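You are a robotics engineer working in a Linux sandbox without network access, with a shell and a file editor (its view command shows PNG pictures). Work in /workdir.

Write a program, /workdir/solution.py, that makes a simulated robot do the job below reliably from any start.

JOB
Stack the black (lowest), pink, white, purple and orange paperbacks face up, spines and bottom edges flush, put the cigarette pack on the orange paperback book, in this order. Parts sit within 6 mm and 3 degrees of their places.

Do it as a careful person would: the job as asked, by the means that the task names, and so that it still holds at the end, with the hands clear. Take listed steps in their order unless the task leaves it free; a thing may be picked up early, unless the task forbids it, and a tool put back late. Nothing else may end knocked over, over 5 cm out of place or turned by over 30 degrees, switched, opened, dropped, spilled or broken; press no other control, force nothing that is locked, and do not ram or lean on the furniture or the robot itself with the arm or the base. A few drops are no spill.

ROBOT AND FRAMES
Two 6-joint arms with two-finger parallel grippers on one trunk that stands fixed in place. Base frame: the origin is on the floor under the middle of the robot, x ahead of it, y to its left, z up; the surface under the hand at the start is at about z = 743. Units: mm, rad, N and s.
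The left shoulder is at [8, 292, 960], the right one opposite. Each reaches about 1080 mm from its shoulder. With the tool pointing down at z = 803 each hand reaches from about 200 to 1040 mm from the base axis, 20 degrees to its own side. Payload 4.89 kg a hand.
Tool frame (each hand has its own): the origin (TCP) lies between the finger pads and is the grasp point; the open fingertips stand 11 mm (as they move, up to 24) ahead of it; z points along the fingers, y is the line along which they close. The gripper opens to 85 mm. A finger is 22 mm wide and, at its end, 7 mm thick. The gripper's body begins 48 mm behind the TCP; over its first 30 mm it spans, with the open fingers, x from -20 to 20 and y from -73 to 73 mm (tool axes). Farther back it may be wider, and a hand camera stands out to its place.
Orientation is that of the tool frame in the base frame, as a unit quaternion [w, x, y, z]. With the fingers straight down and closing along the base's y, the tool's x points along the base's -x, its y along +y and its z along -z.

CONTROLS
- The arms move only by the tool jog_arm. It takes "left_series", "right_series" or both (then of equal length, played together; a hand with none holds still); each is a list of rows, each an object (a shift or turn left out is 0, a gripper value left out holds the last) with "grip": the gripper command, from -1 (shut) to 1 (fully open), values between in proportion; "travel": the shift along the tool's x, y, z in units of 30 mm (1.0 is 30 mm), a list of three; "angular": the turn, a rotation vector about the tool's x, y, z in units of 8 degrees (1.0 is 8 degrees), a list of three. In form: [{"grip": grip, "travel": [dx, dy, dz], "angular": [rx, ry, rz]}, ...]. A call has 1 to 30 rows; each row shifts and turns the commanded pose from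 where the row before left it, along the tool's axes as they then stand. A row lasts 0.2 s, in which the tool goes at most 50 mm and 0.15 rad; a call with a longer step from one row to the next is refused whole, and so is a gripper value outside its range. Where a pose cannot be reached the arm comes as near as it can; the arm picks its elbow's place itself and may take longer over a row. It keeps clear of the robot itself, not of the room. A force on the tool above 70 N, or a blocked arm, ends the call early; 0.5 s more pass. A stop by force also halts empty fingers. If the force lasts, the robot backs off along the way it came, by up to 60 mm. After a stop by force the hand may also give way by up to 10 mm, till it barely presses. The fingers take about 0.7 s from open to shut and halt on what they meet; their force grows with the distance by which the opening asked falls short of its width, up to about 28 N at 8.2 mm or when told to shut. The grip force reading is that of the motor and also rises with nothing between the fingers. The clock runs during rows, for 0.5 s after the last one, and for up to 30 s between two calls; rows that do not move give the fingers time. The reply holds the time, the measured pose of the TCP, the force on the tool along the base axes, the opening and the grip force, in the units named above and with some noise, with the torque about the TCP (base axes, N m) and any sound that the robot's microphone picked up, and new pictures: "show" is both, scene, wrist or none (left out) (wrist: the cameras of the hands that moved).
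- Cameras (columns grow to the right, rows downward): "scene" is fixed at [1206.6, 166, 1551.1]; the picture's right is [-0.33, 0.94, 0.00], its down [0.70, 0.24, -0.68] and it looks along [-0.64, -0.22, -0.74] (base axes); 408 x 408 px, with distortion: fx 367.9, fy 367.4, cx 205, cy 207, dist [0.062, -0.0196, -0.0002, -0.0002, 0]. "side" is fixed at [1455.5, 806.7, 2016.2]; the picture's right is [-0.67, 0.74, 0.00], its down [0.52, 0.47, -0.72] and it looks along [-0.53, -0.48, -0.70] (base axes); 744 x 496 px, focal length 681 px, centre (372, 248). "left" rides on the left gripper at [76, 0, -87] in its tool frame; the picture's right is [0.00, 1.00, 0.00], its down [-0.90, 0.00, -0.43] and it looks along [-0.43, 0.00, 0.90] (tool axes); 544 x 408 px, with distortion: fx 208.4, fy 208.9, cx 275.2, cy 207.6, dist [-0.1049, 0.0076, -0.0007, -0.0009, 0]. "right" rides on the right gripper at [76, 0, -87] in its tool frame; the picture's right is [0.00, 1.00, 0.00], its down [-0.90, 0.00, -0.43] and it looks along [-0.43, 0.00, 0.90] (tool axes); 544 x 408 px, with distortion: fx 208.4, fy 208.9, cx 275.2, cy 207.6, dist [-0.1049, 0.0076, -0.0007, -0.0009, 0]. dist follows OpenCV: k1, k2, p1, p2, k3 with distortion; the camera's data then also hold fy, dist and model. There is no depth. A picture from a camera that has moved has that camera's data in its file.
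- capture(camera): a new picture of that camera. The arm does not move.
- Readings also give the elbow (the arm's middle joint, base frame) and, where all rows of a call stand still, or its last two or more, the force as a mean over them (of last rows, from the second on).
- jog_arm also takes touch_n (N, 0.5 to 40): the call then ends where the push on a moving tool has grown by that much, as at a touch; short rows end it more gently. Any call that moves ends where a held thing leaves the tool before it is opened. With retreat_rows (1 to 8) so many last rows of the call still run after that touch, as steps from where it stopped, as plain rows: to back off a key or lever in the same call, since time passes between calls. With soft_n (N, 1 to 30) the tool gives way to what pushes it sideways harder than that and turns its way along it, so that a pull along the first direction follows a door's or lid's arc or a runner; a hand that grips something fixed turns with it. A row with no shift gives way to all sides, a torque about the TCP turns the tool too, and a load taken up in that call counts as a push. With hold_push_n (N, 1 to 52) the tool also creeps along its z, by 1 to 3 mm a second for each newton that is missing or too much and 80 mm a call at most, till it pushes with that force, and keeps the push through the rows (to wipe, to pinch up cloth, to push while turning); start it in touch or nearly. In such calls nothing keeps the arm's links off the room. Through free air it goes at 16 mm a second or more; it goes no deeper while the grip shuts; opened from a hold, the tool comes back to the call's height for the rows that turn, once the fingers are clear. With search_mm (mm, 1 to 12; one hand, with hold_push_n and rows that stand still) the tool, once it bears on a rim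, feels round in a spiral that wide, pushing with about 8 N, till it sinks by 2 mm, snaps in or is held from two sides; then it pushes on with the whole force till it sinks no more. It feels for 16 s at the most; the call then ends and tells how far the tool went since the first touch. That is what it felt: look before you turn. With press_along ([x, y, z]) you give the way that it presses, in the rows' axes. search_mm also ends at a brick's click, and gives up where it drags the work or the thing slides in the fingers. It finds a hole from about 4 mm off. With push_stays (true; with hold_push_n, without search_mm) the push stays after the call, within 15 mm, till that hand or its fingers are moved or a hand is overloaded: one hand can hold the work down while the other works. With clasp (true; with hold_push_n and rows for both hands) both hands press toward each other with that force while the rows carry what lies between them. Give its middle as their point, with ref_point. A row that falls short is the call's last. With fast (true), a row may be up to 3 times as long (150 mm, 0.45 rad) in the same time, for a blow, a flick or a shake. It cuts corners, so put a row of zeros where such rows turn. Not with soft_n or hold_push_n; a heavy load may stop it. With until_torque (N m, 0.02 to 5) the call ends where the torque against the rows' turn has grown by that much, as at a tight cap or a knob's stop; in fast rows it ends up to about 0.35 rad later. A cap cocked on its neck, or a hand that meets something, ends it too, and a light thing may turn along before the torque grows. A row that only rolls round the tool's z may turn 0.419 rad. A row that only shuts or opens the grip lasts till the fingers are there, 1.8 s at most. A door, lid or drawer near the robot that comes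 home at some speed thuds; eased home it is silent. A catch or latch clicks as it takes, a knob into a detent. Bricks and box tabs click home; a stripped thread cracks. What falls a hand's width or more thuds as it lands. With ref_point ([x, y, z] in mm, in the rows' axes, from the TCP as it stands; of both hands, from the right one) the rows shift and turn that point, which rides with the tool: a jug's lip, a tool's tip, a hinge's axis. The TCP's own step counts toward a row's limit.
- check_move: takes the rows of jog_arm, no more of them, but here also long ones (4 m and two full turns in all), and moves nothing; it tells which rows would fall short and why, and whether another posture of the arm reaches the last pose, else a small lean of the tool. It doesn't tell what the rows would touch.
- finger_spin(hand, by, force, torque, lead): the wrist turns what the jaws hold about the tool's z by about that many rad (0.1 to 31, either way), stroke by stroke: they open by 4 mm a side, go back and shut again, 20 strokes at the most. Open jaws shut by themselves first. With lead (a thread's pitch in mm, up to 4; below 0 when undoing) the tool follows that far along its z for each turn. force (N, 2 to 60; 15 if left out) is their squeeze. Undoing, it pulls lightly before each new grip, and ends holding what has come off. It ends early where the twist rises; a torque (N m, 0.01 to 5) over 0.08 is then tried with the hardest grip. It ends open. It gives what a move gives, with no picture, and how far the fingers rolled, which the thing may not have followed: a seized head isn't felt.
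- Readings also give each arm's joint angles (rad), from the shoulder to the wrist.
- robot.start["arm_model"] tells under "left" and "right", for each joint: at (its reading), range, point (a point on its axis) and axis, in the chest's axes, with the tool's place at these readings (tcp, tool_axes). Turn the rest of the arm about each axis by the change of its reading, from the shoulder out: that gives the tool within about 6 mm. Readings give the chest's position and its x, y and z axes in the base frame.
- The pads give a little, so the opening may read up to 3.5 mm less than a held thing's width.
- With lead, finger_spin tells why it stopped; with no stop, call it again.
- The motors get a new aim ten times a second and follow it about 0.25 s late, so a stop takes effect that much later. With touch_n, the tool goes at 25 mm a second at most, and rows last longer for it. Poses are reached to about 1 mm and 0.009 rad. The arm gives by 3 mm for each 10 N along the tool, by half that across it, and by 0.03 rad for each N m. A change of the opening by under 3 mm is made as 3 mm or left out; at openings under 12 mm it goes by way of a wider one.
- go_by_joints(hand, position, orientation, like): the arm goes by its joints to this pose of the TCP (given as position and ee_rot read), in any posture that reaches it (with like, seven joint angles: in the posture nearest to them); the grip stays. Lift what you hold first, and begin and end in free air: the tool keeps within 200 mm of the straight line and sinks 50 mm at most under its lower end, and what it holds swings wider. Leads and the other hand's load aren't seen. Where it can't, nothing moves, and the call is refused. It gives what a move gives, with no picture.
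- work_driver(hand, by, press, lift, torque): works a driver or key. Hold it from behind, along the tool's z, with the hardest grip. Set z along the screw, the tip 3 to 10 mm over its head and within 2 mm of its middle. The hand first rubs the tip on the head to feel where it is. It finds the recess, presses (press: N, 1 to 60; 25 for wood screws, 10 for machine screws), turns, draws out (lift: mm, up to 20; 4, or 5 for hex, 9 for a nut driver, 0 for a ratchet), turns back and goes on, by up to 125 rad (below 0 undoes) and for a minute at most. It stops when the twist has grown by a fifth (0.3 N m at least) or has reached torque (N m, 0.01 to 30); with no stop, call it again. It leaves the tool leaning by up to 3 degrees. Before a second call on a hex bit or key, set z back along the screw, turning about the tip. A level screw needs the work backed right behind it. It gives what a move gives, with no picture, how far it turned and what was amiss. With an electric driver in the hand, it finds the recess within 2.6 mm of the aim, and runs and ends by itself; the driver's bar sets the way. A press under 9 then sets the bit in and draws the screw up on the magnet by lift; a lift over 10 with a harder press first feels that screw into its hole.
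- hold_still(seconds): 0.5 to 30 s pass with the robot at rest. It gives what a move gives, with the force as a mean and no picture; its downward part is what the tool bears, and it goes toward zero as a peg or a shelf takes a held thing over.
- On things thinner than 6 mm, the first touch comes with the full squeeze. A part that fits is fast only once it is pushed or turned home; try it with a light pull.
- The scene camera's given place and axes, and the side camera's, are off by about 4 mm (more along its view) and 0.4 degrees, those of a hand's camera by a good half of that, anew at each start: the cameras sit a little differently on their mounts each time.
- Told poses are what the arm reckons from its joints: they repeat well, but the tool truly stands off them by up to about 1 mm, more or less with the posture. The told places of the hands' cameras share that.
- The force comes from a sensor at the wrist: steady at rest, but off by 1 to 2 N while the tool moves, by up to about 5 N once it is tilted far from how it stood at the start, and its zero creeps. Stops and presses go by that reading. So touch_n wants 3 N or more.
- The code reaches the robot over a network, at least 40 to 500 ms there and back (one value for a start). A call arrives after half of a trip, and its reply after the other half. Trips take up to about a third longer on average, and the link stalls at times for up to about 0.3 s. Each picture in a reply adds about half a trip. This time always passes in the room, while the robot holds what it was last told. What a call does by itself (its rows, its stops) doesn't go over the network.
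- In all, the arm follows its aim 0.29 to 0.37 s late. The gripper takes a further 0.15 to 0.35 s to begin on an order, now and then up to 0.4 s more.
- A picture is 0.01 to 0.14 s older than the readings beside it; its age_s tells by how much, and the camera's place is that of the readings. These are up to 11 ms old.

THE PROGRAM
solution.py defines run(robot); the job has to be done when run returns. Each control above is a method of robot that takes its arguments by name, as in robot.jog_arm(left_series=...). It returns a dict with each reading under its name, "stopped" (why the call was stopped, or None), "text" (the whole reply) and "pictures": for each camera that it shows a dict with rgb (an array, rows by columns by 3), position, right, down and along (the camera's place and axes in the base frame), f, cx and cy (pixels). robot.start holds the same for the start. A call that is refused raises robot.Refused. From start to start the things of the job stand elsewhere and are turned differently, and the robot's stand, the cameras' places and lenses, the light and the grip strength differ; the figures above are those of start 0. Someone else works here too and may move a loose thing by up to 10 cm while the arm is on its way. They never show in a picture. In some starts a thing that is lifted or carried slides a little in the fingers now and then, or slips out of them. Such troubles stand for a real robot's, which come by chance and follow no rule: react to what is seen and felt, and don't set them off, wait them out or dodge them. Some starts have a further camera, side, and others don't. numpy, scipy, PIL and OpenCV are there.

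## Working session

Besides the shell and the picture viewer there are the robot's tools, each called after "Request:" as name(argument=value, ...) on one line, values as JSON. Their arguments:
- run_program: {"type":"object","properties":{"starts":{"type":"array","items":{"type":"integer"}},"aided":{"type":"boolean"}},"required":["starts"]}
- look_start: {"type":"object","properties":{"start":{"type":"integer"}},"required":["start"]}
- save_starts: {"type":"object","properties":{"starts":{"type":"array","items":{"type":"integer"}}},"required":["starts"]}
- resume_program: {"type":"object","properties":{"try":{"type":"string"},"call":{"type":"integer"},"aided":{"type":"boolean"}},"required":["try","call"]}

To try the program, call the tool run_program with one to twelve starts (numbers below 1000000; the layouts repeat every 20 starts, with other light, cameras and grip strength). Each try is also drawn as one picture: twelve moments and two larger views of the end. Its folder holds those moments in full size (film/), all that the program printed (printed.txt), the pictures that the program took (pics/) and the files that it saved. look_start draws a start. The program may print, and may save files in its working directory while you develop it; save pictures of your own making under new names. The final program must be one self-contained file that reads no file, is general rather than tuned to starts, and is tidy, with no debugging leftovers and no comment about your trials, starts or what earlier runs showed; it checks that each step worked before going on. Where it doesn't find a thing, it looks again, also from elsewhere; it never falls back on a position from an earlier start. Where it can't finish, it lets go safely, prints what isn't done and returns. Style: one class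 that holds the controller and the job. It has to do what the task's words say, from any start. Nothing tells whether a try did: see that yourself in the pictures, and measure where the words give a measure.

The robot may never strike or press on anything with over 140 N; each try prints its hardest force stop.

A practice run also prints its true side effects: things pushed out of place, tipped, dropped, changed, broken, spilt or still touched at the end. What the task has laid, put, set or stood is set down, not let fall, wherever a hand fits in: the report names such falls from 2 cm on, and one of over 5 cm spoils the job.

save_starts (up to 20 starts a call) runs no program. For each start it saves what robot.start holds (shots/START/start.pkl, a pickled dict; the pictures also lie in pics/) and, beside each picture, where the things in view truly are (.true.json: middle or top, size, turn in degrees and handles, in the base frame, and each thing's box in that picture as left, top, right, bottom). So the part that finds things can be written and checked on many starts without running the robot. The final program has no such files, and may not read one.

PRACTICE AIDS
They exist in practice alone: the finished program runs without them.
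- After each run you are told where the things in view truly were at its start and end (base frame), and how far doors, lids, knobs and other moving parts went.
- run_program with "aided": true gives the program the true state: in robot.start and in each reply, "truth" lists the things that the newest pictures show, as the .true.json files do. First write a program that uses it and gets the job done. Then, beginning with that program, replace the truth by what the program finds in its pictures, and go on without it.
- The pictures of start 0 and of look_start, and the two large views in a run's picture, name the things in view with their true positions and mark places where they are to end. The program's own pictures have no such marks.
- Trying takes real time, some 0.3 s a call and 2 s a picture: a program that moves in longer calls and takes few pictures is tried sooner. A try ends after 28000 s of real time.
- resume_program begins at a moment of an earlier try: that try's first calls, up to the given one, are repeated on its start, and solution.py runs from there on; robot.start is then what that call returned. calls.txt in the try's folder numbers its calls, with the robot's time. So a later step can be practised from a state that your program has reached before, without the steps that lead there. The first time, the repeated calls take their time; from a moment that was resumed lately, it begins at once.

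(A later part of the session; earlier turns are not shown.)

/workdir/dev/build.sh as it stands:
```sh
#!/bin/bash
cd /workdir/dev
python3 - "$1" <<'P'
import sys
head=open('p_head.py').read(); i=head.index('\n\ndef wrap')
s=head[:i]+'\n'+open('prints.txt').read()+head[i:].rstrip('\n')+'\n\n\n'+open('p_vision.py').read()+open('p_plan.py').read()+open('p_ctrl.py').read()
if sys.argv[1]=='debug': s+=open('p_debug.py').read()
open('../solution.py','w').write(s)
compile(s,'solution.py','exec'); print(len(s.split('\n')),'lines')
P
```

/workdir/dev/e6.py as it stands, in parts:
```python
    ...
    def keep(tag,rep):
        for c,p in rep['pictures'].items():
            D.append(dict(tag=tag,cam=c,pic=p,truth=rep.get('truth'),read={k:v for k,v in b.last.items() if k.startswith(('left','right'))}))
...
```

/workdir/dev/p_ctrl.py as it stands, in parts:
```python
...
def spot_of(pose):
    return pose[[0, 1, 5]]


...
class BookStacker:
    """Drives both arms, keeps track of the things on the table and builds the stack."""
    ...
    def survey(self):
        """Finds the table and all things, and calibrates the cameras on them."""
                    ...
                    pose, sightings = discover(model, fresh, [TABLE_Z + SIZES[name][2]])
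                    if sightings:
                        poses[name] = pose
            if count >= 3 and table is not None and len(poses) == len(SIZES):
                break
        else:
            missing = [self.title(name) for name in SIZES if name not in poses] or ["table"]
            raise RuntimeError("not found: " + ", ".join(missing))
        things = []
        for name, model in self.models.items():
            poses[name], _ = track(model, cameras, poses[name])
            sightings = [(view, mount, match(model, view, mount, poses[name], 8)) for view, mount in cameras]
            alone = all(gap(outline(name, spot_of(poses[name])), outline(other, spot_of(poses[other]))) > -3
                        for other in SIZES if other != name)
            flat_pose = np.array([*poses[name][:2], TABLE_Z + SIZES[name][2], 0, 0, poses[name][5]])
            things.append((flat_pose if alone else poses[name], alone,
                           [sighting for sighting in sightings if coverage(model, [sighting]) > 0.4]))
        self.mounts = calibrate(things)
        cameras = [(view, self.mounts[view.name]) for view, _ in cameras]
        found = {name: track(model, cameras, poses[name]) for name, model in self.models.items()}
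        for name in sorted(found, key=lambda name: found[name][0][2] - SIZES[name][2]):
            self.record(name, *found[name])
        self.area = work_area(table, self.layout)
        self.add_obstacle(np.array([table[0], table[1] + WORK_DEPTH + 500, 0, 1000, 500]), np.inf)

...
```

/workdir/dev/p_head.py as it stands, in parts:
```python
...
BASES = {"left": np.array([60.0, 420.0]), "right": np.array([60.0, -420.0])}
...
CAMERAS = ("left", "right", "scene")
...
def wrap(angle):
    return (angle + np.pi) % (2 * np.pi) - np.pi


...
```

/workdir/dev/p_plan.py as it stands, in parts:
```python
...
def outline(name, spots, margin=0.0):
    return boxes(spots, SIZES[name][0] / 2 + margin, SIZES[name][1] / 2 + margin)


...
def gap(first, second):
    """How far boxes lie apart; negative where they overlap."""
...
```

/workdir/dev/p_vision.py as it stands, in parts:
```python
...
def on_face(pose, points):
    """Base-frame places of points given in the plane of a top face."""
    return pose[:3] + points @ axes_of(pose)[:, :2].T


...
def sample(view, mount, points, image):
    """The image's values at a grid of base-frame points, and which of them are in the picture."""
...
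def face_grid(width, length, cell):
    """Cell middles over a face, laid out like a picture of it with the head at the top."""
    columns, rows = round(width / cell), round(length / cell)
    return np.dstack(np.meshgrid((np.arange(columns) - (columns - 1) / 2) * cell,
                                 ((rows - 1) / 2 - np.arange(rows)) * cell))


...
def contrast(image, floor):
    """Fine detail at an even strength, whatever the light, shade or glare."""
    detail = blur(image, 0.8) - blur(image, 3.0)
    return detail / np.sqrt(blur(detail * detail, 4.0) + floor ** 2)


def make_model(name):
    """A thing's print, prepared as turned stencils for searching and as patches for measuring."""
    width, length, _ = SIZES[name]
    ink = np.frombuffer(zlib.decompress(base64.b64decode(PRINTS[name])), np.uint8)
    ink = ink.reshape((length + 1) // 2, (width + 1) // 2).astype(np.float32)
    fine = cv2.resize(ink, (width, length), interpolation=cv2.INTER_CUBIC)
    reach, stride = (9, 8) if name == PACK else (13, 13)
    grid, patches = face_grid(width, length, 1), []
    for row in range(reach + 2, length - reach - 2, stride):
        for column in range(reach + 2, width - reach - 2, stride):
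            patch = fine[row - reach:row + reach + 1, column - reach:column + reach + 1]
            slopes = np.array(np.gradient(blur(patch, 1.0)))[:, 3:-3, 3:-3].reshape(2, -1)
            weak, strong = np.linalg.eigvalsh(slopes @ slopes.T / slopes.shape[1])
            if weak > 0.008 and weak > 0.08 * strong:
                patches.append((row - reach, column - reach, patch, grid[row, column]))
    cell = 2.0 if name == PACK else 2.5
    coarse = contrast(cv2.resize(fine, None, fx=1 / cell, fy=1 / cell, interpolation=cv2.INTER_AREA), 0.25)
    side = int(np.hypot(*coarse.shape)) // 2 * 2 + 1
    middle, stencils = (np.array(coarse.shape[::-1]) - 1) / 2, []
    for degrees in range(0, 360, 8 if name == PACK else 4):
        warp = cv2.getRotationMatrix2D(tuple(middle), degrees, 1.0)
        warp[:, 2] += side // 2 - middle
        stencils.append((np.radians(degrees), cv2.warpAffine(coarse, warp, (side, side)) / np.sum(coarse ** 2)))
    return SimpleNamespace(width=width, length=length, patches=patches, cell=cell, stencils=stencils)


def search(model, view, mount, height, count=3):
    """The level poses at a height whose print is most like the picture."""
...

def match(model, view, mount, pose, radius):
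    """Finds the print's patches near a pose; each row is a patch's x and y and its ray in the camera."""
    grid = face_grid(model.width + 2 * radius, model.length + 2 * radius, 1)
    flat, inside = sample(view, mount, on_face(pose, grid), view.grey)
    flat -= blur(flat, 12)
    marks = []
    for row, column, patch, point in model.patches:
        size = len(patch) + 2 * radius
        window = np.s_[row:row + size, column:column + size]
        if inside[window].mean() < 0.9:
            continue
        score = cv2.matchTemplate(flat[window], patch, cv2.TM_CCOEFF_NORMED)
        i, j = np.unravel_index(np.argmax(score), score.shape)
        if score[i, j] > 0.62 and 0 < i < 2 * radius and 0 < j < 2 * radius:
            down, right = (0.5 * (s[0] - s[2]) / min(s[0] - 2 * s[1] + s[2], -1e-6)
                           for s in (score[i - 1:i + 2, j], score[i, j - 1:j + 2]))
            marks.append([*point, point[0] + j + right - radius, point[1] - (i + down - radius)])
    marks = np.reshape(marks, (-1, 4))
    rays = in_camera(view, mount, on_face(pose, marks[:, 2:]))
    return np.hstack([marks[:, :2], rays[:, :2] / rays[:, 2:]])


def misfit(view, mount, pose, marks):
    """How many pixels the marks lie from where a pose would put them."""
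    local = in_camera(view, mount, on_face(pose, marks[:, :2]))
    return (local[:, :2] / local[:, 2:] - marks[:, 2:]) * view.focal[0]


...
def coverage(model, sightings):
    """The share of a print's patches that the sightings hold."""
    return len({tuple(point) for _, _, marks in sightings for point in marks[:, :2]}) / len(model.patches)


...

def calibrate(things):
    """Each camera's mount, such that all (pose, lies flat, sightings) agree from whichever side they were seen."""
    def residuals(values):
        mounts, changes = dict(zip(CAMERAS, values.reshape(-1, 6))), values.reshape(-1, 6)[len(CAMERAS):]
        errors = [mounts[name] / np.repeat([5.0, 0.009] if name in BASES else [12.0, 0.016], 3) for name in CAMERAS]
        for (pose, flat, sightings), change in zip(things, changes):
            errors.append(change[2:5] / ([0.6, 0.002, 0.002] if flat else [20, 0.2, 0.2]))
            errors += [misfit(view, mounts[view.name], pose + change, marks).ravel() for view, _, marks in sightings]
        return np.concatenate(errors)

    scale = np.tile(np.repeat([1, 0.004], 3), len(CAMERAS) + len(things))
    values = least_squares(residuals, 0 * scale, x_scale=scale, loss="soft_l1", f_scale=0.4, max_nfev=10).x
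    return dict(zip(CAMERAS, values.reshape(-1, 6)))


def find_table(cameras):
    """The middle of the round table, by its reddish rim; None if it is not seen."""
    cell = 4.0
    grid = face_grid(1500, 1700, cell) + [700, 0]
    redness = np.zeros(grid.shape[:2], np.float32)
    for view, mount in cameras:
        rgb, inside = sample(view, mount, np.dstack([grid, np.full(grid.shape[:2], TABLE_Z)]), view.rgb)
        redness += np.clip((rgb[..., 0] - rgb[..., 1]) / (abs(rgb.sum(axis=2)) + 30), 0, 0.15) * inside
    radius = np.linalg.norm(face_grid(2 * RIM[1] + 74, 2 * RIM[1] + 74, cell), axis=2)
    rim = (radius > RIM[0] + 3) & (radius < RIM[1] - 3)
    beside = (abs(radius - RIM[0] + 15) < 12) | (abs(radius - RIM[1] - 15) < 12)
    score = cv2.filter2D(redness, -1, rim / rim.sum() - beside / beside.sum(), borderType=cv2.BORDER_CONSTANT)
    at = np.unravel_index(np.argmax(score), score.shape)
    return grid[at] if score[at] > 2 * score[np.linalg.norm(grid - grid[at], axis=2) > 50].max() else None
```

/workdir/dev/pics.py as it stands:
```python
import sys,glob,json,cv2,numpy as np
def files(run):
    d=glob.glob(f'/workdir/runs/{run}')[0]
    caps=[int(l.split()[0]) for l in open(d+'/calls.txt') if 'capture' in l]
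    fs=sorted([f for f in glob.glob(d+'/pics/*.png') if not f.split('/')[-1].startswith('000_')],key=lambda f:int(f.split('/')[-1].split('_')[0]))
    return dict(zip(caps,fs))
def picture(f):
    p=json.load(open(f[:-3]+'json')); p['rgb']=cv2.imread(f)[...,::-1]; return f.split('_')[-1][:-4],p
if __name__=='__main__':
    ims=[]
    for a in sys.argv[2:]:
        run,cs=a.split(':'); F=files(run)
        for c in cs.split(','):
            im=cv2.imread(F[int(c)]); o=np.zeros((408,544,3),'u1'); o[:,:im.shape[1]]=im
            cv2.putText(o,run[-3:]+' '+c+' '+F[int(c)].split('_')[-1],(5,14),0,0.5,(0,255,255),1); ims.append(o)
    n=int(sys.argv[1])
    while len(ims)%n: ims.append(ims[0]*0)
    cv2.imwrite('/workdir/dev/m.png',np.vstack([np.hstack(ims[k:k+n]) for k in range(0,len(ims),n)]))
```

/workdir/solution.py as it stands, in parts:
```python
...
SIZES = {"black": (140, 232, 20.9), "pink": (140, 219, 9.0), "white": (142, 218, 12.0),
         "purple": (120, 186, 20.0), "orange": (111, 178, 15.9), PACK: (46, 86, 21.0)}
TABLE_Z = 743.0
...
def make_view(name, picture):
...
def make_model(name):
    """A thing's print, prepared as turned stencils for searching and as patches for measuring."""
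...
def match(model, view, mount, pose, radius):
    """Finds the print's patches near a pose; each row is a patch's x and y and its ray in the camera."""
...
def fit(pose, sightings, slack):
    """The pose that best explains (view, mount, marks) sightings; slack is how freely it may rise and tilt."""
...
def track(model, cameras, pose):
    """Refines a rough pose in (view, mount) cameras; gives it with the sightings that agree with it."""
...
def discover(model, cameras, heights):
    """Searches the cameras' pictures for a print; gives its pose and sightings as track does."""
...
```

View /workdir/dev/m.png

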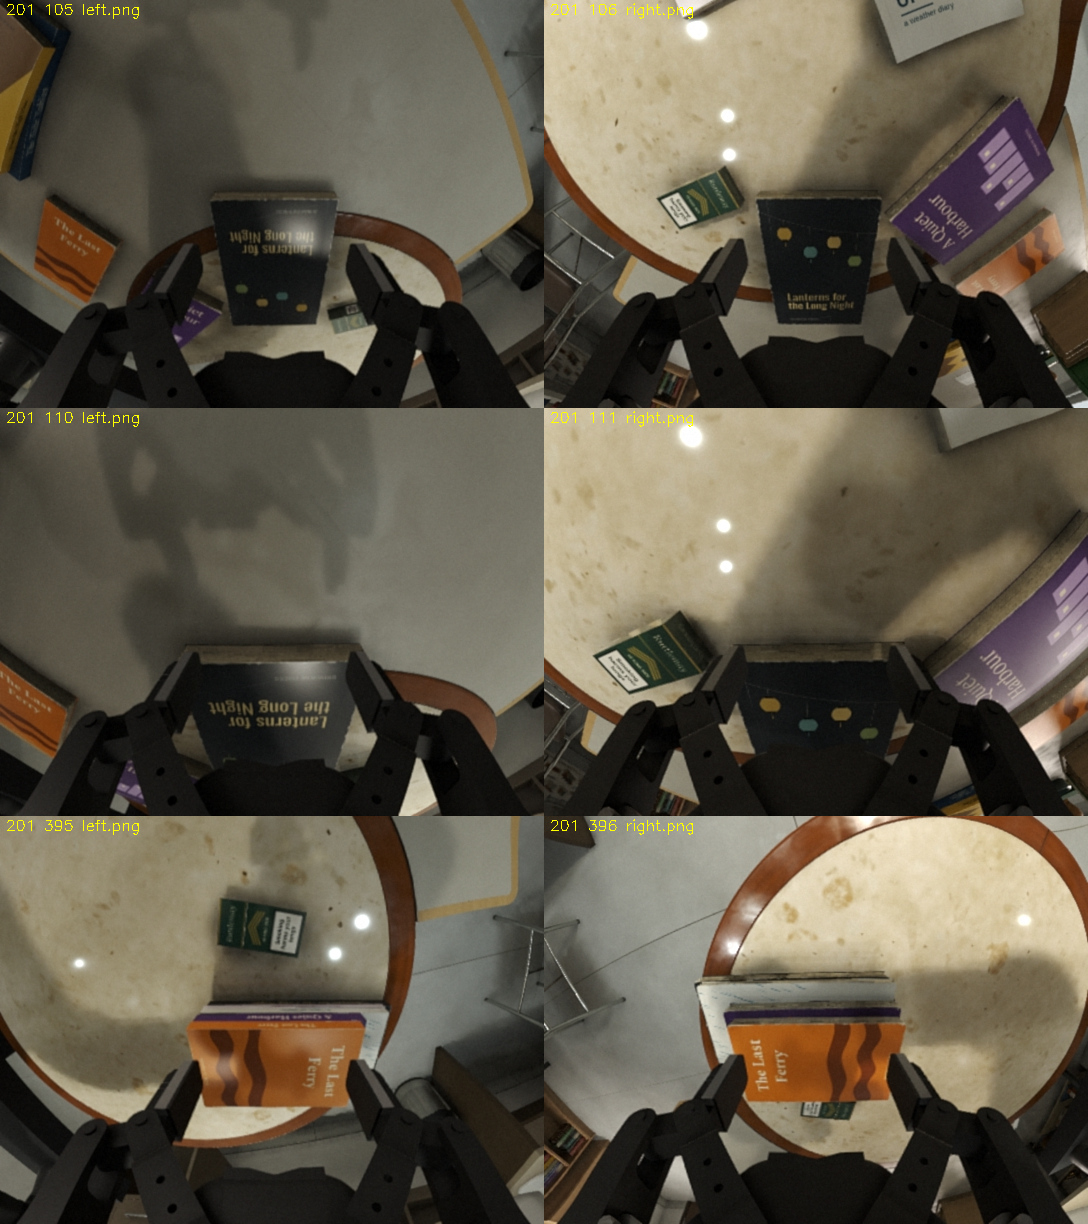

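```bash
cd /workdir; cat > dev/ts.py <<'P'
import sys,time
sys.path.insert(0,'/workdir/dev'); from pics import files,picture
src=open('/workdir/solution.py').read().split('# ---- development wrapper')[0]; exec(src)
np.set_printoptions(precision=1,suppress=True,linewidth=200)
models={n:make_model(n) for n in SIZES}
def views(run,calls):
    F=files(run); return [make_view(*picture(F[c])) for c in calls if c in F]
def show(p): return np.r_[p[:2],p[2]-TABLE_Z,np.degrees(p[3:])]
P
cat > /tmp/a.py <<'P'
exec(open('/workdir/dev/ts.py').read())
V=views('014_start201',range(13)); z=np.zeros(6)
cams=[(v,z) for v in V]
for n,m in models.items():
    p,s=discover(m,cams[:3],[TABLE_Z+SIZES[n][2]])
    print(n,show(p),[len(x[2]) for x in s])
    p2,s=track(m,cams,p); print('   all',show(p2),[(V.index(x[0]),len(x[2])) for x in s])
    print('   match8',[len(match(m,v,z,p2,8)) for v in V],len(m.patches))
    if n in('pack','purple'):
        for k,c in enumerate(cams):
            q,s=track(m,[c],p)
            if s: print('      ',k,show(fit(np.r_[q[:2],TABLE_Z+SIZES[n][2],0,0,q[5]],s,.01)),len(s[0][2]))
P
python3 /tmp/a.py
```

```text
black [ 579.7 -287.8   24.1    0.4    2.3  104.7] [62]Traceback (most recent call last):
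  File "/tmp/a.py", line 7, in <module>
    p2,s=track(m,cams,p); print('   all',show(p2),[(V.index(x[0]),len(x[2])) for x in s])
                                                    ~~~~~~~^^^^^^
ValueError: The truth value of an array with more than one element is ambiguous. Use a.any() or a.all()
```

```bash
cd /workdir; sed -i 's/V.index(x\[0\])/[v is x[0] for v in V].index(True)/' /tmp/a.py; python3 /tmp/a.py
```

```text
black [ 579.7 -287.8   24.1    0.4    2.3  104.7] [62]
   all [ 582.8 -282.8   28.9    2.1    2.2  105.2] [(2, 4), (3, 2), (4, 7), (6, 56), (7, 24), (8, 4)]
   match8 [3, 60, 10, 59, 62, 0, 56, 60, 8] 62
pink [ 511.4 -204.4   11.3    0.3    0.2  154.5] [41, 45]
   all [ 511.8 -204.3   11.2    0.5    0.2  154.3] [(0, 35), (2, 45), (4, 13), (8, 46)]
   match8 [42, 44, 45, 12, 45, 0, 13, 46, 46] 63
white [414.8 -46.7  15.   -0.4   0.3 160.8] [37, 39]
   all [415.7 -46.9  15.3  -0.3   0.7 160.5] [(0, 21), (2, 39), (3, 2), (7, 21), (8, 38)]
   match8 [38, 22, 39, 36, 28, 0, 33, 31, 39] 39
purple [524.3 205.5  21.9  -1.1   0.8 276. ] [66]
   all [523.3 206.8  26.2  -0.3  -0.7 276.2] [(0, 59), (3, 58)]
   match8 [66, 12, 66, 66, 7, 57, 66, 2, 66] 66
       0 [524.4 205.3  20.   -0.   -0.  276. ] 66
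       1 [516.5 212.7  20.   -0.   -0.  275.7] 10
       2 [529.1 205.8  20.    0.   -0.  275.7] 66
       3 [519.9 207.3  20.   -0.    0.  276. ] 66
       4 [524.3 199.8  20.   -0.   -0.  275.9] 40
       5 [529.2 205.9  20.   -0.   -0.  275.7] 56
       6 [521.8 209.4  20.   -0.    0.  276. ] 66
       7 [519.2 216.6  12.8   0.    0.  276.3] 36
       8 [529.1 205.8  20.    0.   -0.  275.7] 66
orange [526.9 388.9  14.7   0.5   0.4 273.3] [27]
   all [534.2 391.8  12.6  -0.1  -0.3 272.7] [(2, 27), (5, 27), (8, 27)]
   match8 [25, 1, 27, 0, 0, 27, 0, 0, 27] 27
pack [767.  -23.   20.8  -0.6  -3.1  66. ] [9, 11]
   all [767.7 -22.7  21.9  -0.7  -0.4  64.4] [(0, 2), (2, 11), (5, 12), (8, 12)]
   match8 [10, 0, 13, 0, 5, 13, 0, 2, 13] 13
       0 [764.9 -22.1  21.   -0.   -0.   64.8] 10
       2 [768.6 -22.1  21.   -0.   -0.   63.9] 10
       5 [768.6 -22.1  21.   -0.   -0.   63.8] 11
       6 [761.3 -17.1  21.   -0.   -0.   66.4] 12
       8 [768.3 -22.5  21.   -0.   -0.   64.6] 12
```

```bash
cd /workdir; awk '$1>=20 && $1<=29' runs/014_start207/log.txt | cut -c1-150; for s in 203 205 206 213; do echo == $s; grep "PLAN.*-> pack" runs/014_start$s/log.txt | head -2 | cut -c1-100; awk '/PLAN/{p=/-> pack \(.drag/} p&&/pace.: 7|see True pack/' runs/014_start$s/log.txt | uniq -f2 | cut -c1-125 | awk '/pace/{m=1} m' | head -6; done; grep "PLAN" runs/014_start213/log.txt | cut -c1-90 | head -16;  python3 dev/pics.py 3 014_start207:15,19,27 014_start213:419,420,421 2>&1 | tail -1
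```

```text
  20    61    close_in True pack cov 0.38 [5] d[ 0.8  0.1 -0.6 -0. ] z20.4 tilt 2.2
  21    66       STOP stopped in row 9 (left hand): the force on the tool changed by as much as was asked; the commanded p
  21    66       move {'pace': 3, 'touch_n': 4} False {'left': (array([0.1, 0.2, 5.7]), array([-0.2, -0.3,  0.7]))}
  22    67       move {'pace': 7} True {'left': (array([ 0.2, -0.2,  3.8]), array([-2. , -0.1,  7.2]))}
  23    70       move {'pace': 7} True {'left': (array([ 0.6, -0.4,  4.6]), array([ 1.3, -2.1,  9.5]))}
  24    73       move {'pace': 7} True {'left': (array([0.6, 0.5, 4.9]), array([0.1, 0.4, 8.8]))}
  25    76       move {'pace': 7} True {'left': (array([-0. ,  0.4,  0.5]), array([ 0.1, -0.3,  0.3]))}
  29    79      see True pack (829.5 90.4 -42.1) lv0.0 true (829 91 -43) z753 tilt 0 cov 1.00 [10, 13] d[-0.5  1.   1.5  0.8] z20.4 tilt 1.0 moved 126
  29    79      searched ['pack 1.00']
  29    79 PLAN black -> black ('drag', '', '(866.5 -126.7 82.5)') 3.6s
== 203
  38    81 PLAN black -> pack ('drag', '', '(889.6 244.6 142.6)') 6.4s
  46   109 PLAN black -> pack ('drag', '', '(889.7 245.5 141.9)') 3.1s
  90   174       move {'pace': 7} True {'left': (array([ 0.1, -0.1,  3.9]), array([-1.1,  0.1,  8.2]))}
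  91   177       move {'pace': 7} True {'left': (array([ 0.1, -1.6,  4.1]), array([-0.1, -3.8,  9.4]))}
  92   180       move {'pace': 7} True {'left': (array([0.8, 0.8, 4.5]), array([2.2, 0.8, 8. ]))}
  93   183       move {'pace': 7} True {'left': (array([-0.6, -0.6,  0.2]), array([-0.1, -0.4,  0.3]))}
  97   185      see True pack (861.8 119.2 145.0) lv0.0 true (862 119 145) z753 tilt 0 cov 1.00 [10, 13] d[ 0.6 -1.8 -2.5 -0.
== 205
  12    22 PLAN black -> pack ('drag', '', '(828.9 186.1 49.2)') 2.1s
 230   370 PLAN pack -> pack ('drag', '', '(732.6 134.7 48.2)') 0.1s
  22    63       move {'pace': 7} True {'left': (array([ 0. , -0.1,  3.8]), array([-1.3,  1. ,  8.3]))}
  23    66       move {'pace': 7} True {'left': (array([ 0.9, -2. ,  4.4]), array([ 0.1, -3.6,  8.4]))}
  24    68       move {'pace': 7} True {'left': (array([ 0.6, -1.5,  4.7]), array([ 0.2, -3.5,  8.5]))}
  25    71       move {'pace': 7} True {'left': (array([ 1.1, -1.6,  5.4]), array([ 2. , -5.3, 10.7]))}
  29    72      see True pack (832.6 144.7 48.2) lv0.0 true (830 145 49) z753 tilt 0 cov 0.92 [4, 12] d[-1.3 -1.5  0.9  5.1] 
 235   377      see True pack (832.6 144.0 48.8) lv0.0 true (830 145 49) z753 tilt 0 cov 1.00 [12, 13] d[-0.1 -0.7  0.5  0.7]
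== 206
  37    76 PLAN black -> pack ('drag', '', '(967.6 225.8 32.6)') 1.6s
  47    98       move {'pace': 7} True {'left': (array([-0.1,  0. ,  3.8]), array([-1. , -0.1,  6. ]))}
  48   100       move {'pace': 7} True {'left': (array([ 0. , -2.4,  4.5]), array([ 1.1, -4.9,  9.3]))}
  49   102       move {'pace': 7} True {'left': (array([-0.1, -2.4,  4.4]), array([ 1.2, -4.6,  7.9]))}
  53   104      see True pack (965.0 189.2 29.6) lv0.0 true (963 190 30) z753 tilt 0 cov 0.92 [8, 12] d[ 0.2 -0.2 -0.4 -0.2] 
== 213
  12    27 PLAN black -> pack ('drag', '', '(1010.6 168.8 115.3)') 18.9s
  54   150 PLAN black -> pack ('drag', '', '(1028.9 174.6 127.7)') 12.7s
  22    77       move {'pace': 7} True {'left': (array([ 0. , -0.1,  3.9]), array([0.2, 0.1, 5.4]))}
  23    80       move {'pace': 7} True {'left': (array([-0. , -1.7,  4.6]), array([-1.3, -3. ,  7.3]))}
  24    83       move {'pace': 7} True {'left': (array([-0.5, -1.9,  4.8]), array([ 0.1, -3.8,  7.3]))}
  28    85      see True pack (1005.4 147.3 126.9) lv0.0 true (1005 146 127) z753 tilt 0 cov 0.92 [12] d[ 0. -0. -0.  0.] z20
  58   170      see True pack (1005.5 147.4 127.0) lv0.0 true (1005 146 127) z753 tilt 0 cov 0.92 [12] d[-1.4 -8.  -3.1 -0.2]
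  63   182       move {'pace': 7} True {'left': (array([0. , 0. , 3.8]), array([0.2, 0. , 5.8]))}
  12    27 PLAN black -> pack ('drag', '', '(1010.6 168.8 115.3)') 18.9s
  28    85 PLAN black -> black ('drag', '', '(944.6 -113.6 101.7)') 4.8s
  54   150 PLAN black -> pack ('drag', '', '(1028.9 174.6 127.7)') 12.7s
  68   187 PLAN black -> orange ('drag', '', '(767.0 345.3 -102.7)') 6.5s
  73   219 PLAN black -> pink ('drag', '', '(712.0 -298.2 152.3)') 11.9s
  77   237 PLAN black -> purple ('carry', 3, '(660.0 180.0 120.0)') 5.0s
  82   251 PLAN black -> purple ('drag', '', '(662.7 189.6 176.7)') 12.4s
 100   294 PLAN black -> pink ('drag', '', '(672.6 -255.0 152.1)') 0.1s
 107   312 PLAN black -> black ('drag', '', '(944.4 16.7 96.8)') 2.1s
 127   348 PLAN black -> pink ('drag', '', '(872.7 -334.7 152.0)') 9.5s
 131   363 PLAN black -> pink ('drag', '', '(872.0 -337.7 152.5)') 5.7s
 138   379 PLAN black -> pink ('drag', '', '(872.0 -337.7 152.5)') 4.4s
 146   395 PLAN black -> pink ('drag', '', '(872.0 -337.6 152.5)') 6.1s
 154   411 PLAN black -> pink ('drag', '', '(872.0 -337.7 152.5)') 3.8s
 163   428 PLAN black -> pink ('drag', '', '(872.0 -337.7 152.5)') 7.8s
 171   443 PLAN black -> pink ('drag', '', '(872.0 -337.7 152.5)') 8.5s
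KeyError: 420
```

```bash
cd /workdir; awk '$1>=138 && $1<=146' runs/014_start213/log.txt | cut -c1-170; awk '$1>=68 && $1<=82' runs/014_start213/log.txt | grep -v searched | cut -c1-170;  python3 dev/pics.py 3 014_start207:15,19,27 014_start213:140,141,146 2>&1 | tail -1
```

```text
 138   379    close_in False pink cov 0.00 [] d[ 0.4 10.3 -6.2 -0.5] z2.8 tilt 2.7
 138   379 PLAN black -> pink ('drag', '', '(872.0 -337.7 152.5)') 4.4s
 143   388      see True pink (762.0 -217.6 152.5) lv0.0 true (759 -230 153) z745 tilt 0 cov 0.94 [59] d[ 0.5  2.8  3.  -0.2] z12.0 tilt 1.0 moved 0.1
 146   395    close_in False pink cov 0.08 [5] d[  7.5  13.3 -21.9  -2.1] z-12.9 tilt 12.5
 146   395 PLAN black -> pink ('drag', '', '(872.0 -337.6 152.5)') 6.1s
  68   187      see True pack (1027.8 170.6 127.7) lv0.0 true (1027 169 128) z753 tilt 0 cov 0.92 [12] d[-0.5 -4.3 -0.9  1. ] z20.1 tilt 1.2 moved 4.7
  68   187 PLAN black -> orange ('drag', '', '(767.0 345.3 -102.7)') 6.5s
  73   219      see True purple (776.8 87.5 176.7) lv0.0 true (774 79 177) z748 tilt 0 cov 1.00 [11, 66] d[-1.9  0.7  0.2 -1. ] z15.8 tilt 0.6 moved 4.0
  73   219      see True orange (757.9 356.9 -102.5) lv0.0 true (754 348 -102) z747 tilt 0 cov 0.89 [2, 24] d[0.7 1.  6.3 0.3] z11.1 tilt 1.3 moved 2.4
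  73   219      see True pack (1031.6 178.3 127.4) lv0.0 true (1027 169 128) z753 tilt 0 cov 1.00 [13] d[ 0.1 -0.3 -0.7  0.1] z18.1 tilt 2.6 moved 8.8
  73   219    close_in False orange cov 1.00 [13] d[ 0.1 -0.3 -0.7  0.1] z18.1 tilt 2.6
  73   219 PLAN black -> pink ('drag', '', '(712.0 -298.2 152.3)') 11.9s
  77   237      see True black (944.9 -123.2 96.8) lv6.1 LEAN true (944 -122 97) z754 tilt 3 cov 0.94 [58] d[-3.  -7.2  6.1 -1. ] z27.0 tilt 2.7 moved 10.2
  77   237      see True pink (762.6 -215.0 152.1) lv3.7 LEAN true (759 -230 152) z745 tilt 0 cov 0.86 [2, 54] d[ 0.7  3.1  3.7 -0.2] z12.7 tilt 0.9 moved 3.6
  77   237    close_in False pink cov 1.00 [2, 13] d[ 0.7 -1.6 -4.5 -0.1] z16.5 tilt 4.0
  77   237 PLAN black -> purple ('carry', 3, '(660.0 180.0 120.0)') 5.0s
  82   251      see True white (560.3 -90.0 149.1) lv0.0 true (563 -90 149) z746 tilt 0 cov 0.90 [10, 35] d[-1.1  0.2 -1.   0.1] z13.4 tilt 1.0 moved 14.5
  82   251      see True purple (772.7 79.6 176.7) lv0.0 true (774 79 177) z748 tilt 0 cov 1.00 [66, 66] d[-4.1 -7.9  4.4 -0.1] z20.2 tilt 0.3 moved 9.0
  82   251    close_in False purple cov 1.00 [13] d[  1.5  -4.1 -10.5   0.4] z10.5 tilt 3.4
  82   251 PLAN black -> purple ('drag', '', '(662.7 189.6 176.7)') 12.4s
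KeyError: 140
```

View /workdir/runs/014_start213/film.png

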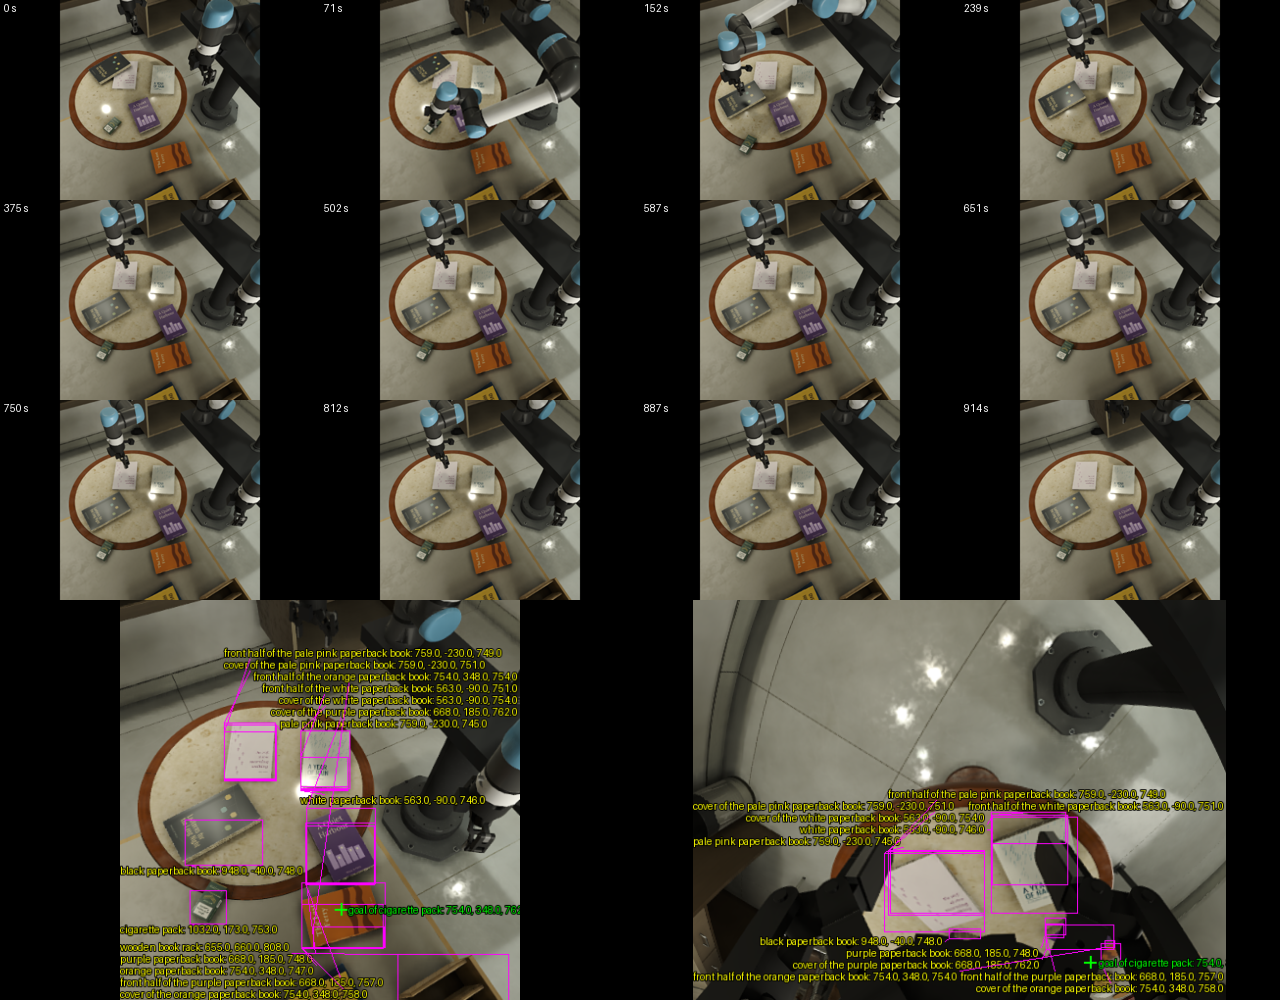

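```bash
cd /workdir; python3 - <<'P'
def between(a,b,new):
    global s
    i=s.index(a); j=s.index(b,i); s=s[:i]+new+s[j:]
def rep(a,b):
    global s
    assert a in s,a
    s=s.replace(a,b)
s=open('dev/p_vision.py').read()
rep("patches=patches, cell=cell, stencils=stencils)","patches=patches, cell=cell, coarse=coarse, stencils=stencils)")
rep("def match(model,",'''def nudge(model, view, mount, pose, radius=30):
    """The pose slid in its own plane to where the whole print is most like the picture."""
    cells, (rows, columns) = round(radius / model.cell), model.coarse.shape
    grid = face_grid((columns + 2 * cells) * model.cell, (rows + 2 * cells) * model.cell, model.cell)
    flat, inside = sample(view, mount, on_face(pose, grid), view.grey)
    score = cv2.matchTemplate(contrast(flat, 2.0) * inside, model.coarse, cv2.TM_CCORR)
    row, column = np.unravel_index(np.argmax(score), score.shape)
    return np.array([*on_face(pose, np.array([column - cells, cells - row]) * model.cell), *pose[3:]])


def match(model,''')
between("def calibrate(","def find_table",'''def calibrate(things):
    """Each camera's mount, such that all (pose, lies flat, sightings) agree from whichever side they were seen.

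    Gives the mounts and the things' poses.
    """
    def unpack(values):
        rows = values.reshape(-1, 6)
        return dict(zip(CAMERAS, rows)), rows[len(CAMERAS):]

    def residuals(values):
        mounts, changes = unpack(values)
        errors = [mounts[name] / np.repeat([5.0, 0.009] if name in BASES else [12.0, 0.016], 3) for name in CAMERAS]
        for (pose, flat, sightings), change in zip(things, changes):
            errors.append(change[2:5] / ([0.6, 0.002, 0.002] if flat else [20, 0.2, 0.2]))
            errors += [misfit(view, mounts[view.name], pose + change, marks).ravel() for view, _, marks in sightings]
        return np.concatenate(errors)

    scale = np.tile(np.repeat([1, 0.004], 3), len(CAMERAS) + len(things))
    values = 0 * scale
    for loss, spread in (("soft_l1", 2.0), ("cauchy", 0.7)):
        values = least_squares(residuals, values, x_scale=scale, loss=loss, f_scale=spread, max_nfev=8).x
    mounts, changes = unpack(values)
    return mounts, [pose + change for (pose, _, _), change in zip(things, changes)]


def sightings_apart(model, cameras, pose):
    """The good sightings of a print near a pose, found in each camera alone, since the cameras may yet disagree."""
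    found = [track(model, [camera], nudge(model, *camera, pose)) for camera in cameras]
    return [sightings[0] for seen, sightings in found if coverage(model, sightings) > 0.45
            and abs(wrap(seen[5] - pose[5])) < 0.07 and np.linalg.norm(seen[:3] - pose[:3]) < 35]


''')
open('dev/p_vision.py','w').write(s)
s=open('dev/p_ctrl.py').read()
between("        things = []\n","        found = {name: track(model, cameras, poses[name])",'''        things = []
        for name, pose in poses.items():
            alone = all(gap(outline(name, spot_of(pose)), outline(other, spot_of(poses[other]))) > -15
                        for other in SIZES if other != name)
            pose = np.array([*pose[:2], TABLE_Z + SIZES[name][2], 0, 0, pose[5]]) if alone else pose
            things.append((pose, alone, sightings_apart(self.models[name], cameras, pose)))
        self.mounts, fitted = calibrate(things)
        poses = dict(zip(poses, fitted))
        cameras = [(view, self.mounts[view.name]) for view, _ in cameras]
''')
open('dev/p_ctrl.py','w').write(s)
P
dev/build.sh debug
cat > dev/tsv.py <<'P'
exec(open('/workdir/dev/ts.py').read())
import glob,re
for run in sys.argv[1:]:
    run=glob.glob('/workdir/runs/'+run)[0].split('/')[-1]; F=files(run); caps=sorted(F)
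    log=open(f'/workdir/runs/{run}/log.txt').read().split('\n')
    truth={l.split()[2]:np.array(list(map(float,re.search(r'true \(([^)]*)\)',l).group(1).split()))) for l in log[:14] if 'true (' in l and l.split()[2] in SIZES}
    class R:
        start={h+k:v for h in BASES for k,v in (('_position',[0,0,0]),('_ee_rot',[0,0,1,0]))}
        q=list(caps)
        def capture(s,camera):
            n,p=picture(F[s.q.pop(0)]); assert n==camera; return {'pictures':{n:p}}
    job=BookStacker(R()); job.go_to_survey_stop=lambda s:None
    t=time.time(); job.survey()
    print(run,'%.0fs'%(time.time()-t),' '.join('%s %.1f,%.1f,%.1f%s'%(n[:2],*(job.layout[n].spot[:2]-truth[n][:2]),np.degrees(wrap(job.layout[n].spot[2]-np.radians(truth[n][2]))),'L' if job.layout[n].leaning else '') for n in SIZES))
    # agreement of the cameras in later looks
    D=[];DS=[]
    trip=[c for c in caps if c+2 in F and F[c].endswith('left.png') and F[c+2].endswith('scene.png') and c>13]
    for c in trip[::max(1,len(trip)//10)]:
        cams=[(v,job.mounts[v.name]) for v in views(run,range(c,c+3))]
        for n in ('white','purple','orange'):
            th=job.layout[n]; S={}
            for cam in cams:
                p,s=track(job.models[n],[cam],th.pose)
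                if coverage(job.models[n],s)>0.6 and abs(p[2]-th.pose[2])<8: S[cam[0].name]=np.linalg.norm((fit(th.pose,s,.01)-th.pose)[:2])
            D+=[S[h] for h in BASES if h in S]; DS+=[S[h] for h in S if h=='scene']
    print('     later: hands n%d med %.1f p90 %.1f; scene med %.1f p90 %.1f'%(len(D),np.median(D),np.percentile(D,90),np.median(DS),np.percentile(DS,90)),flush=True)
P
(python3 dev/tsv.py 014_start20{1,2,3,5} 013_start{0,4} > /tmp/o1 2>&1 & python3 dev/tsv.py 014_start2{06,07,13,14} 013_start19 >/tmp/o2 2>&1; wait); cat /tmp/o1 /tmp/o2
```

```text
1341 lines
014_start201 36s bl 0.8,-1.1,-0.0L pi 0.4,0.4,0.1 wh 0.7,0.2,-0.7 pu 1.8,-0.4,-0.5 or 2.6,-0.1,-0.4 pa 0.8,-1.8,-0.1
     later: hands n10 med 1.6 p90 3.2; scene med 0.1 p90 0.1
014_start202 32s bl 2.6,-0.7,0.4L pi 0.6,0.2,0.5 wh -0.7,-1.3,0.1 pu -0.6,1.3,-0.0 or -2.8,0.9,-0.3 pa 0.7,1.3,0.4
     later: hands n8 med 1.4 p90 2.5; scene med 0.1 p90 0.1
014_start203 27s bl -0.8,-2.2,-0.4L pi -1.4,-0.9,-0.3 wh -1.5,-0.7,0.2 pu -1.1,0.5,-0.2 or -0.5,0.9,-0.2 pa 0.7,0.5,-0.4
     later: hands n20 med 0.7 p90 1.1; scene med 0.2 p90 0.3
014_start205 26s bl 0.5,-0.4,-0.2L pi -0.7,0.1,-0.2 wh 0.5,0.8,-0.2 pu 1.3,0.2,0.2 or 2.2,-0.5,-0.0 pa 0.7,-1.2,0.2
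     later: hands n9 med 0.9 p90 1.7; scene med 0.1 p90 0.2
013_start0 25s bl 1.4,-2.2,0.3L pi 0.1,-0.9,0.3 wh -0.3,-0.9,0.5 pu -0.6,0.3,-0.2 or -0.1,-0.6,0.1 pa -37.9,-59.1,17.0
     later: hands n19 med 0.8 p90 1.7; scene med 0.1 p90 0.1
013_start4 26s bl 0.0,-0.3,-0.3L pi -0.3,0.9,-0.2 wh 0.9,1.3,-0.4 pu 1.2,0.1,-0.4 or 1.2,0.8,0.1 pa 0.2,1.4,0.5
     later: hands n10 med 0.7 p90 1.0; scene med 0.1 p90 0.1
014_start206 34s bl -0.2,-0.3,-0.3L pi -0.7,0.4,-0.2 wh 0.2,1.0,-0.7 pu 1.0,-0.3,0.2 or 2.3,-1.1,-0.0 pa 1.5,-1.3,-0.8
     later: hands n20 med 1.6 p90 2.6; scene med 0.2 p90 0.3
014_start207 32s bl -0.6,0.6,0.5L pi -0.3,0.8,0.6 wh 0.7,0.8,-0.4 pu 0.7,-0.3,-0.1 or -1.1,-1.2,0.1 pa -2.1,-0.5,0.0
     later: hands n4 med 0.8 p90 0.9; scene med 0.1 p90 0.2
014_start213 25s bl -0.1,-1.5,-0.3L pi -0.9,-0.8,-0.3 wh -1.0,0.2,-0.1 pu -1.0,0.1,-0.2 or -0.1,0.2,-0.7 pa -0.2,0.3,0.4
     later: hands n9 med 1.5 p90 1.7; scene med 0.1 p90 0.2
014_start214 30s bl -1.6,0.7,-0.3L pi -1.6,0.9,-0.2 wh -1.2,1.4,-0.1 pu -0.3,-0.0,-0.6 or 0.9,-0.3,-0.7 pa -0.3,-0.6,0.1
     later: hands n9 med 1.1 p90 2.5; scene med 0.1 p90 0.2
013_start19 23s bl 1.7,-1.3,-0.0L pi 0.4,-0.8,0.1 wh 0.7,-0.6,0.6 pu -0.5,-0.1,-0.1 or -0.4,-0.3,0.4 pa -0.4,-0.9,-0.3
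     later: hands n13 med 1.0 p90 1.3; scene med 0.2 p90 0.3
```

```bash
cd /workdir; grep -m2 "pack" runs/013_start0/log.txt | cut -c1-120; grep "TRUTH" runs/01[34]*/log.txt | cut -c1-120; cat > dev/tse.py <<'P'
exec(open('/workdir/dev/ts.py').read())
import glob,re,pickle,os
def load(run):
    run=glob.glob('/workdir/runs/'+run)[0].split('/')[-1]; F=files(run); caps=sorted(F)
    class R:
        start={h+k:v for h in BASES for k,v in (('_position',[0,0,0]),('_ee_rot',[0,0,1,0]))}
        q=list(caps)
        def capture(s,camera):
            n,p=picture(F[s.q.pop(0)]); assert n==camera; return {'pictures':{n:p}}
    job=BookStacker(R()); job.go_to_survey_stop=lambda s:None; job.look=lambda *a,**k:None
    G=globals(); cal=G['calibrate']; keep=[]
    G['calibrate']=lambda th:(keep.append(th),cal(th))[1]
    job.survey(); G['calibrate']=cal
    looks=[]; seen=set()
    for l in open(f'/workdir/runs/{run}/log.txt'):
        m=re.match(r'\s*(\d+)\s+\d+\s+see True (\w+) \(([^)]*)\) lv([\d.]+) true \(([^)]*)\) z(\d+) tilt 0',l)
        if not m: continue
        c,n=int(m[1]),m[2]; t=np.array(list(map(float,m[5].split()))); lv=float(m[4])
        if not F.get(c,'').endswith('scene.png'): continue
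        V=views(run,range(c-2,c+1))
        d=[np.linalg.norm(v.position[:2]-t[:2]) for v in V[:2]]
        if max(d)>260 or (n,*t) in seen: continue
        seen.add((n,*t))
        p=np.array([t[0],t[1],TABLE_Z+lv+SIZES[n][2],0,0,np.radians(t[2])])
        looks.append((n,c,p,sightings_apart(job.models[n],[(v,job.mounts[v.name]) for v in V],p)))
    def slim(S): return [(SimpleNamespace(**{k:x for k,x in vars(v).items() if k not in('rgb','grey')}),m,k) for v,m,k in S]
    pickle.dump((job.mounts,[(p,f,slim(S)) for p,f,S in keep[0]],[(n,c,p,slim(S)) for n,c,p,S in looks]),open(f'/tmp/looks_{run}.pkl','wb'))
for r in sys.argv[1:]: load(r)
P
(python3 dev/tse.py 014_start20{1,2,3,5} > /tmp/o1 2>&1 & python3 dev/tse.py 014_start2{06,13,14} >/tmp/o2 2>&1; wait); cat /tmp/o1 /tmp/o2
cat > dev/tsf.py <<'P'
exec(open('/workdir/dev/ts.py').read())
import glob,pickle
def err(mounts,looks,hands_only=False):
    E=[]
    for n,c,p,S in looks:
        S=[(v,mounts[v.name],k) for v,_,k in S if not(hands_only and v.name=='scene')]
        if S: q=fit(p,S,0.01); E.append([*(q-p)[:2],np.degrees((q-p)[5])])
    return np.array(E)
for f in sorted(glob.glob('/tmp/looks_*.pkl')):
    mounts,things,looks=pickle.load(open(f,'rb'))
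    looks=[l for l in looks if l[0]!='pack' and len(l[3])>=2]
    if not looks: continue
    out=f[-7:-4]+' n%d'%len(looks)
    k=[i for i,l in enumerate(looks) if l[0]=='black']; extra=[(l[2],True,l[3]) for l in looks[:(k[-1] if k else 0)+1]]
    m2,_=calibrate(things+extra)
    for tag,m,h in (('survey',mounts,0),('hands',mounts,1),('recal',m2,0)):
        E=err(m,looks,h); out+=' | %s mean %s sd %s max %.1f'%(tag,E.mean(0),E.std(0)[:2],np.linalg.norm(E[:,:2],axis=1).max())
    print(out)
P
python3 dev/tsf.py
```

```text
  12    23    pack (875.8 -120.8 -128.0) lv0.0 true (876 -121 -128) z753 tilt 0
  12    23   mounts {'left': array([ 1. ,  2.1,  1.6, -2.5,  0.9,  0. ]), 'right': array([ 1.7,  3.3,  1.8,  0.3, -0.3, 
runs/013_start19/log.txt:  74   129   !! TRUTH moved black pap [-62.  -1.   0.] yaw 1.0 since call 73
201 n13 | survey mean [ 0.7  0.  -0.4] sd [0.5 0.4] max 1.5 | hands mean [ 0.7  0.1 -0.4] sd [0.5 0.4] max 1.5 | recal mean [ 0.8 -0.2 -0.4] sd [0.4 0.4] max 1.4
202 n11 | survey mean [ 0.3 -0.4  0.4] sd [0.4 0.6] max 1.2 | hands mean [ 0.4 -0.3  0.4] sd [0.4 0.6] max 1.1 | recal mean [ 0.3 -0.4  0.3] sd [0.4 0.6] max 1.2
203 n9 | survey mean [-0.8 -0.3 -0.1] sd [0.6 0.4] max 1.8 | hands mean [-0.8 -0.3 -0.1] sd [0.6 0.4] max 1.8 | recal mean [-0.8 -0.3 -0.1] sd [0.6 0.4] max 1.7
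205 n9 | survey mean [0.1 0.2 0. ] sd [0.3 0.5] max 1.0 | hands mean [-0.1  0.2 -0. ] sd [0.4 0.6] max 1.2 | recal mean [0.1 0.2 0. ] sd [0.3 0.5] max 0.9
206 n12 | survey mean [-0.   0.9 -0.2] sd [0.5 0.8] max 2.3 | hands mean [-0.5  1.1 -0.2] sd [1.3 0.7] max 3.2 | recal mean [-0.1  1.1 -0.2] sd [0.5 0.6] max 2.3
213 n1 | survey mean [-1.7  0.6 -0.4] sd [0. 0.] max 1.8 | hands mean [-1.7  0.6 -0.4] sd [0. 0.] max 1.8 | recal mean [-1.7  0.5 -0.3] sd [0. 0.] max 1.8
214 n12 | survey mean [-0.6  0.4 -0.2] sd [0.4 0.4] max 1.4 | hands mean [-0.5  0.3 -0.2] sd [0.4 0.4] max 1.4 | recal mean [-0.5  0.5 -0.2] sd [0.4 0.4] max 1.4
```

```bash
cd /workdir; cat > /tmp/a.py <<'P'
exec(open('/workdir/dev/ts.py').read())
V=views('013_start0',range(13)); z=np.zeros(6)
cams=[(v,z) for v in V]; m=models['pack']
for k,c in enumerate(cams[:3]):
    for p in search(m,*c,TABLE_Z+21):
        q,s=track(m,[c],p); print(k,show(p),show(q),coverage(m,s))
p,s=discover(m,cams[:3],[TABLE_Z+21]); print(show(p),coverage(m,s))
p=np.r_[p[:2],TABLE_Z+21,0,0,p[5]]
for k,c in enumerate(cams):
    n=nudge(m,*c,p); q,s=track(m,[c],n); print(k,show(n),show(q),'%.2f'%coverage(m,s))
P
python3 /tmp/a.py
```

```text
0 [ 870.5 -121.9   21.     0.     0.   232. ] [ 869.2 -121.9   21.3   -0.1   -2.3  231.1] 0.46153846153846156
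0 [830.5 -87.9  21.    0.    0.   48. ] [830.5 -87.9  21.    0.    0.   48. ] 0.0
0 [ 550.5 -241.9   21.     0.     0.   328. ] [ 550.5 -241.9   21.     0.     0.   328. ] 0.0
1 [ 870.4 -124.    21.     0.     0.   232. ] [ 867.8 -125.    24.9    0.     4.1  233.1] 0.5384615384615384
1 [ 550.4 -256.    21.     0.     0.   328. ] [ 550.4 -256.    21.     0.     0.   328. ] 0.0
1 [832.4 -90.   21.    0.    0.   48. ] [832.4 -90.   21.    0.    0.   48. ] 0.0
2 [ 874.9 -117.9   21.     0.     0.   232. ] [ 875.3 -117.5   20.6   -3.6    1.6  233.3] 1.0
2 [834.9 -85.9  21.    0.    0.   56. ] [834.9 -85.9  21.    0.    0.   56. ] 0.0
2 [680.9   8.1  21.    0.    0.  272. ] [680.9   8.1  21.    0.    0.  272. ] 0.0
[ 872.3 -122.4   19.2   -3.2   -0.9  225.9] 0.6153846153846154
0 [ 868.1 -123.9   21.     0.     0.   225.9] [ 868.8 -121.4   21.8   -0.    -2.   231.3] 0.46
1 [ 869.5 -125.3   21.     0.     0.   225.9] [ 868.9 -124.6   23.9   -0.     3.6  232.7] 0.54
2 [ 873.7 -118.1   21.     0.     0.   225.9] [ 875.5 -117.4   21.3   -3.8    1.8  233. ] 1.00
3 [ 872.2 -116.7   21.     0.     0.   225.9] [ 872.2 -116.7   21.     0.     0.   225.9] 0.00
4 [ 875.2 -128.    21.     0.     0.   225.9] [ 877.6 -124.7   20.7   -1.4    0.7  232. ] 0.85
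5 [ 873.7 -118.1   21.     0.     0.   225.9] [ 875.3 -117.5   20.9   -4.1    1.5  232.9] 1.00
6 [ 876.5 -118.1   21.     0.     0.   225.9] [ 881.3 -122.7   16.3   -1.6   -1.3  232.2] 0.85
7 [ 876.6 -123.7   21.     0.     0.   225.9] [ 879.1 -122.4   20.8    1.4    0.5  232.1] 1.00
8 [ 873.7 -118.1   21.     0.     0.   225.9] [ 875.4 -117.5   21.1   -3.9    1.7  232.9] 1.00
```

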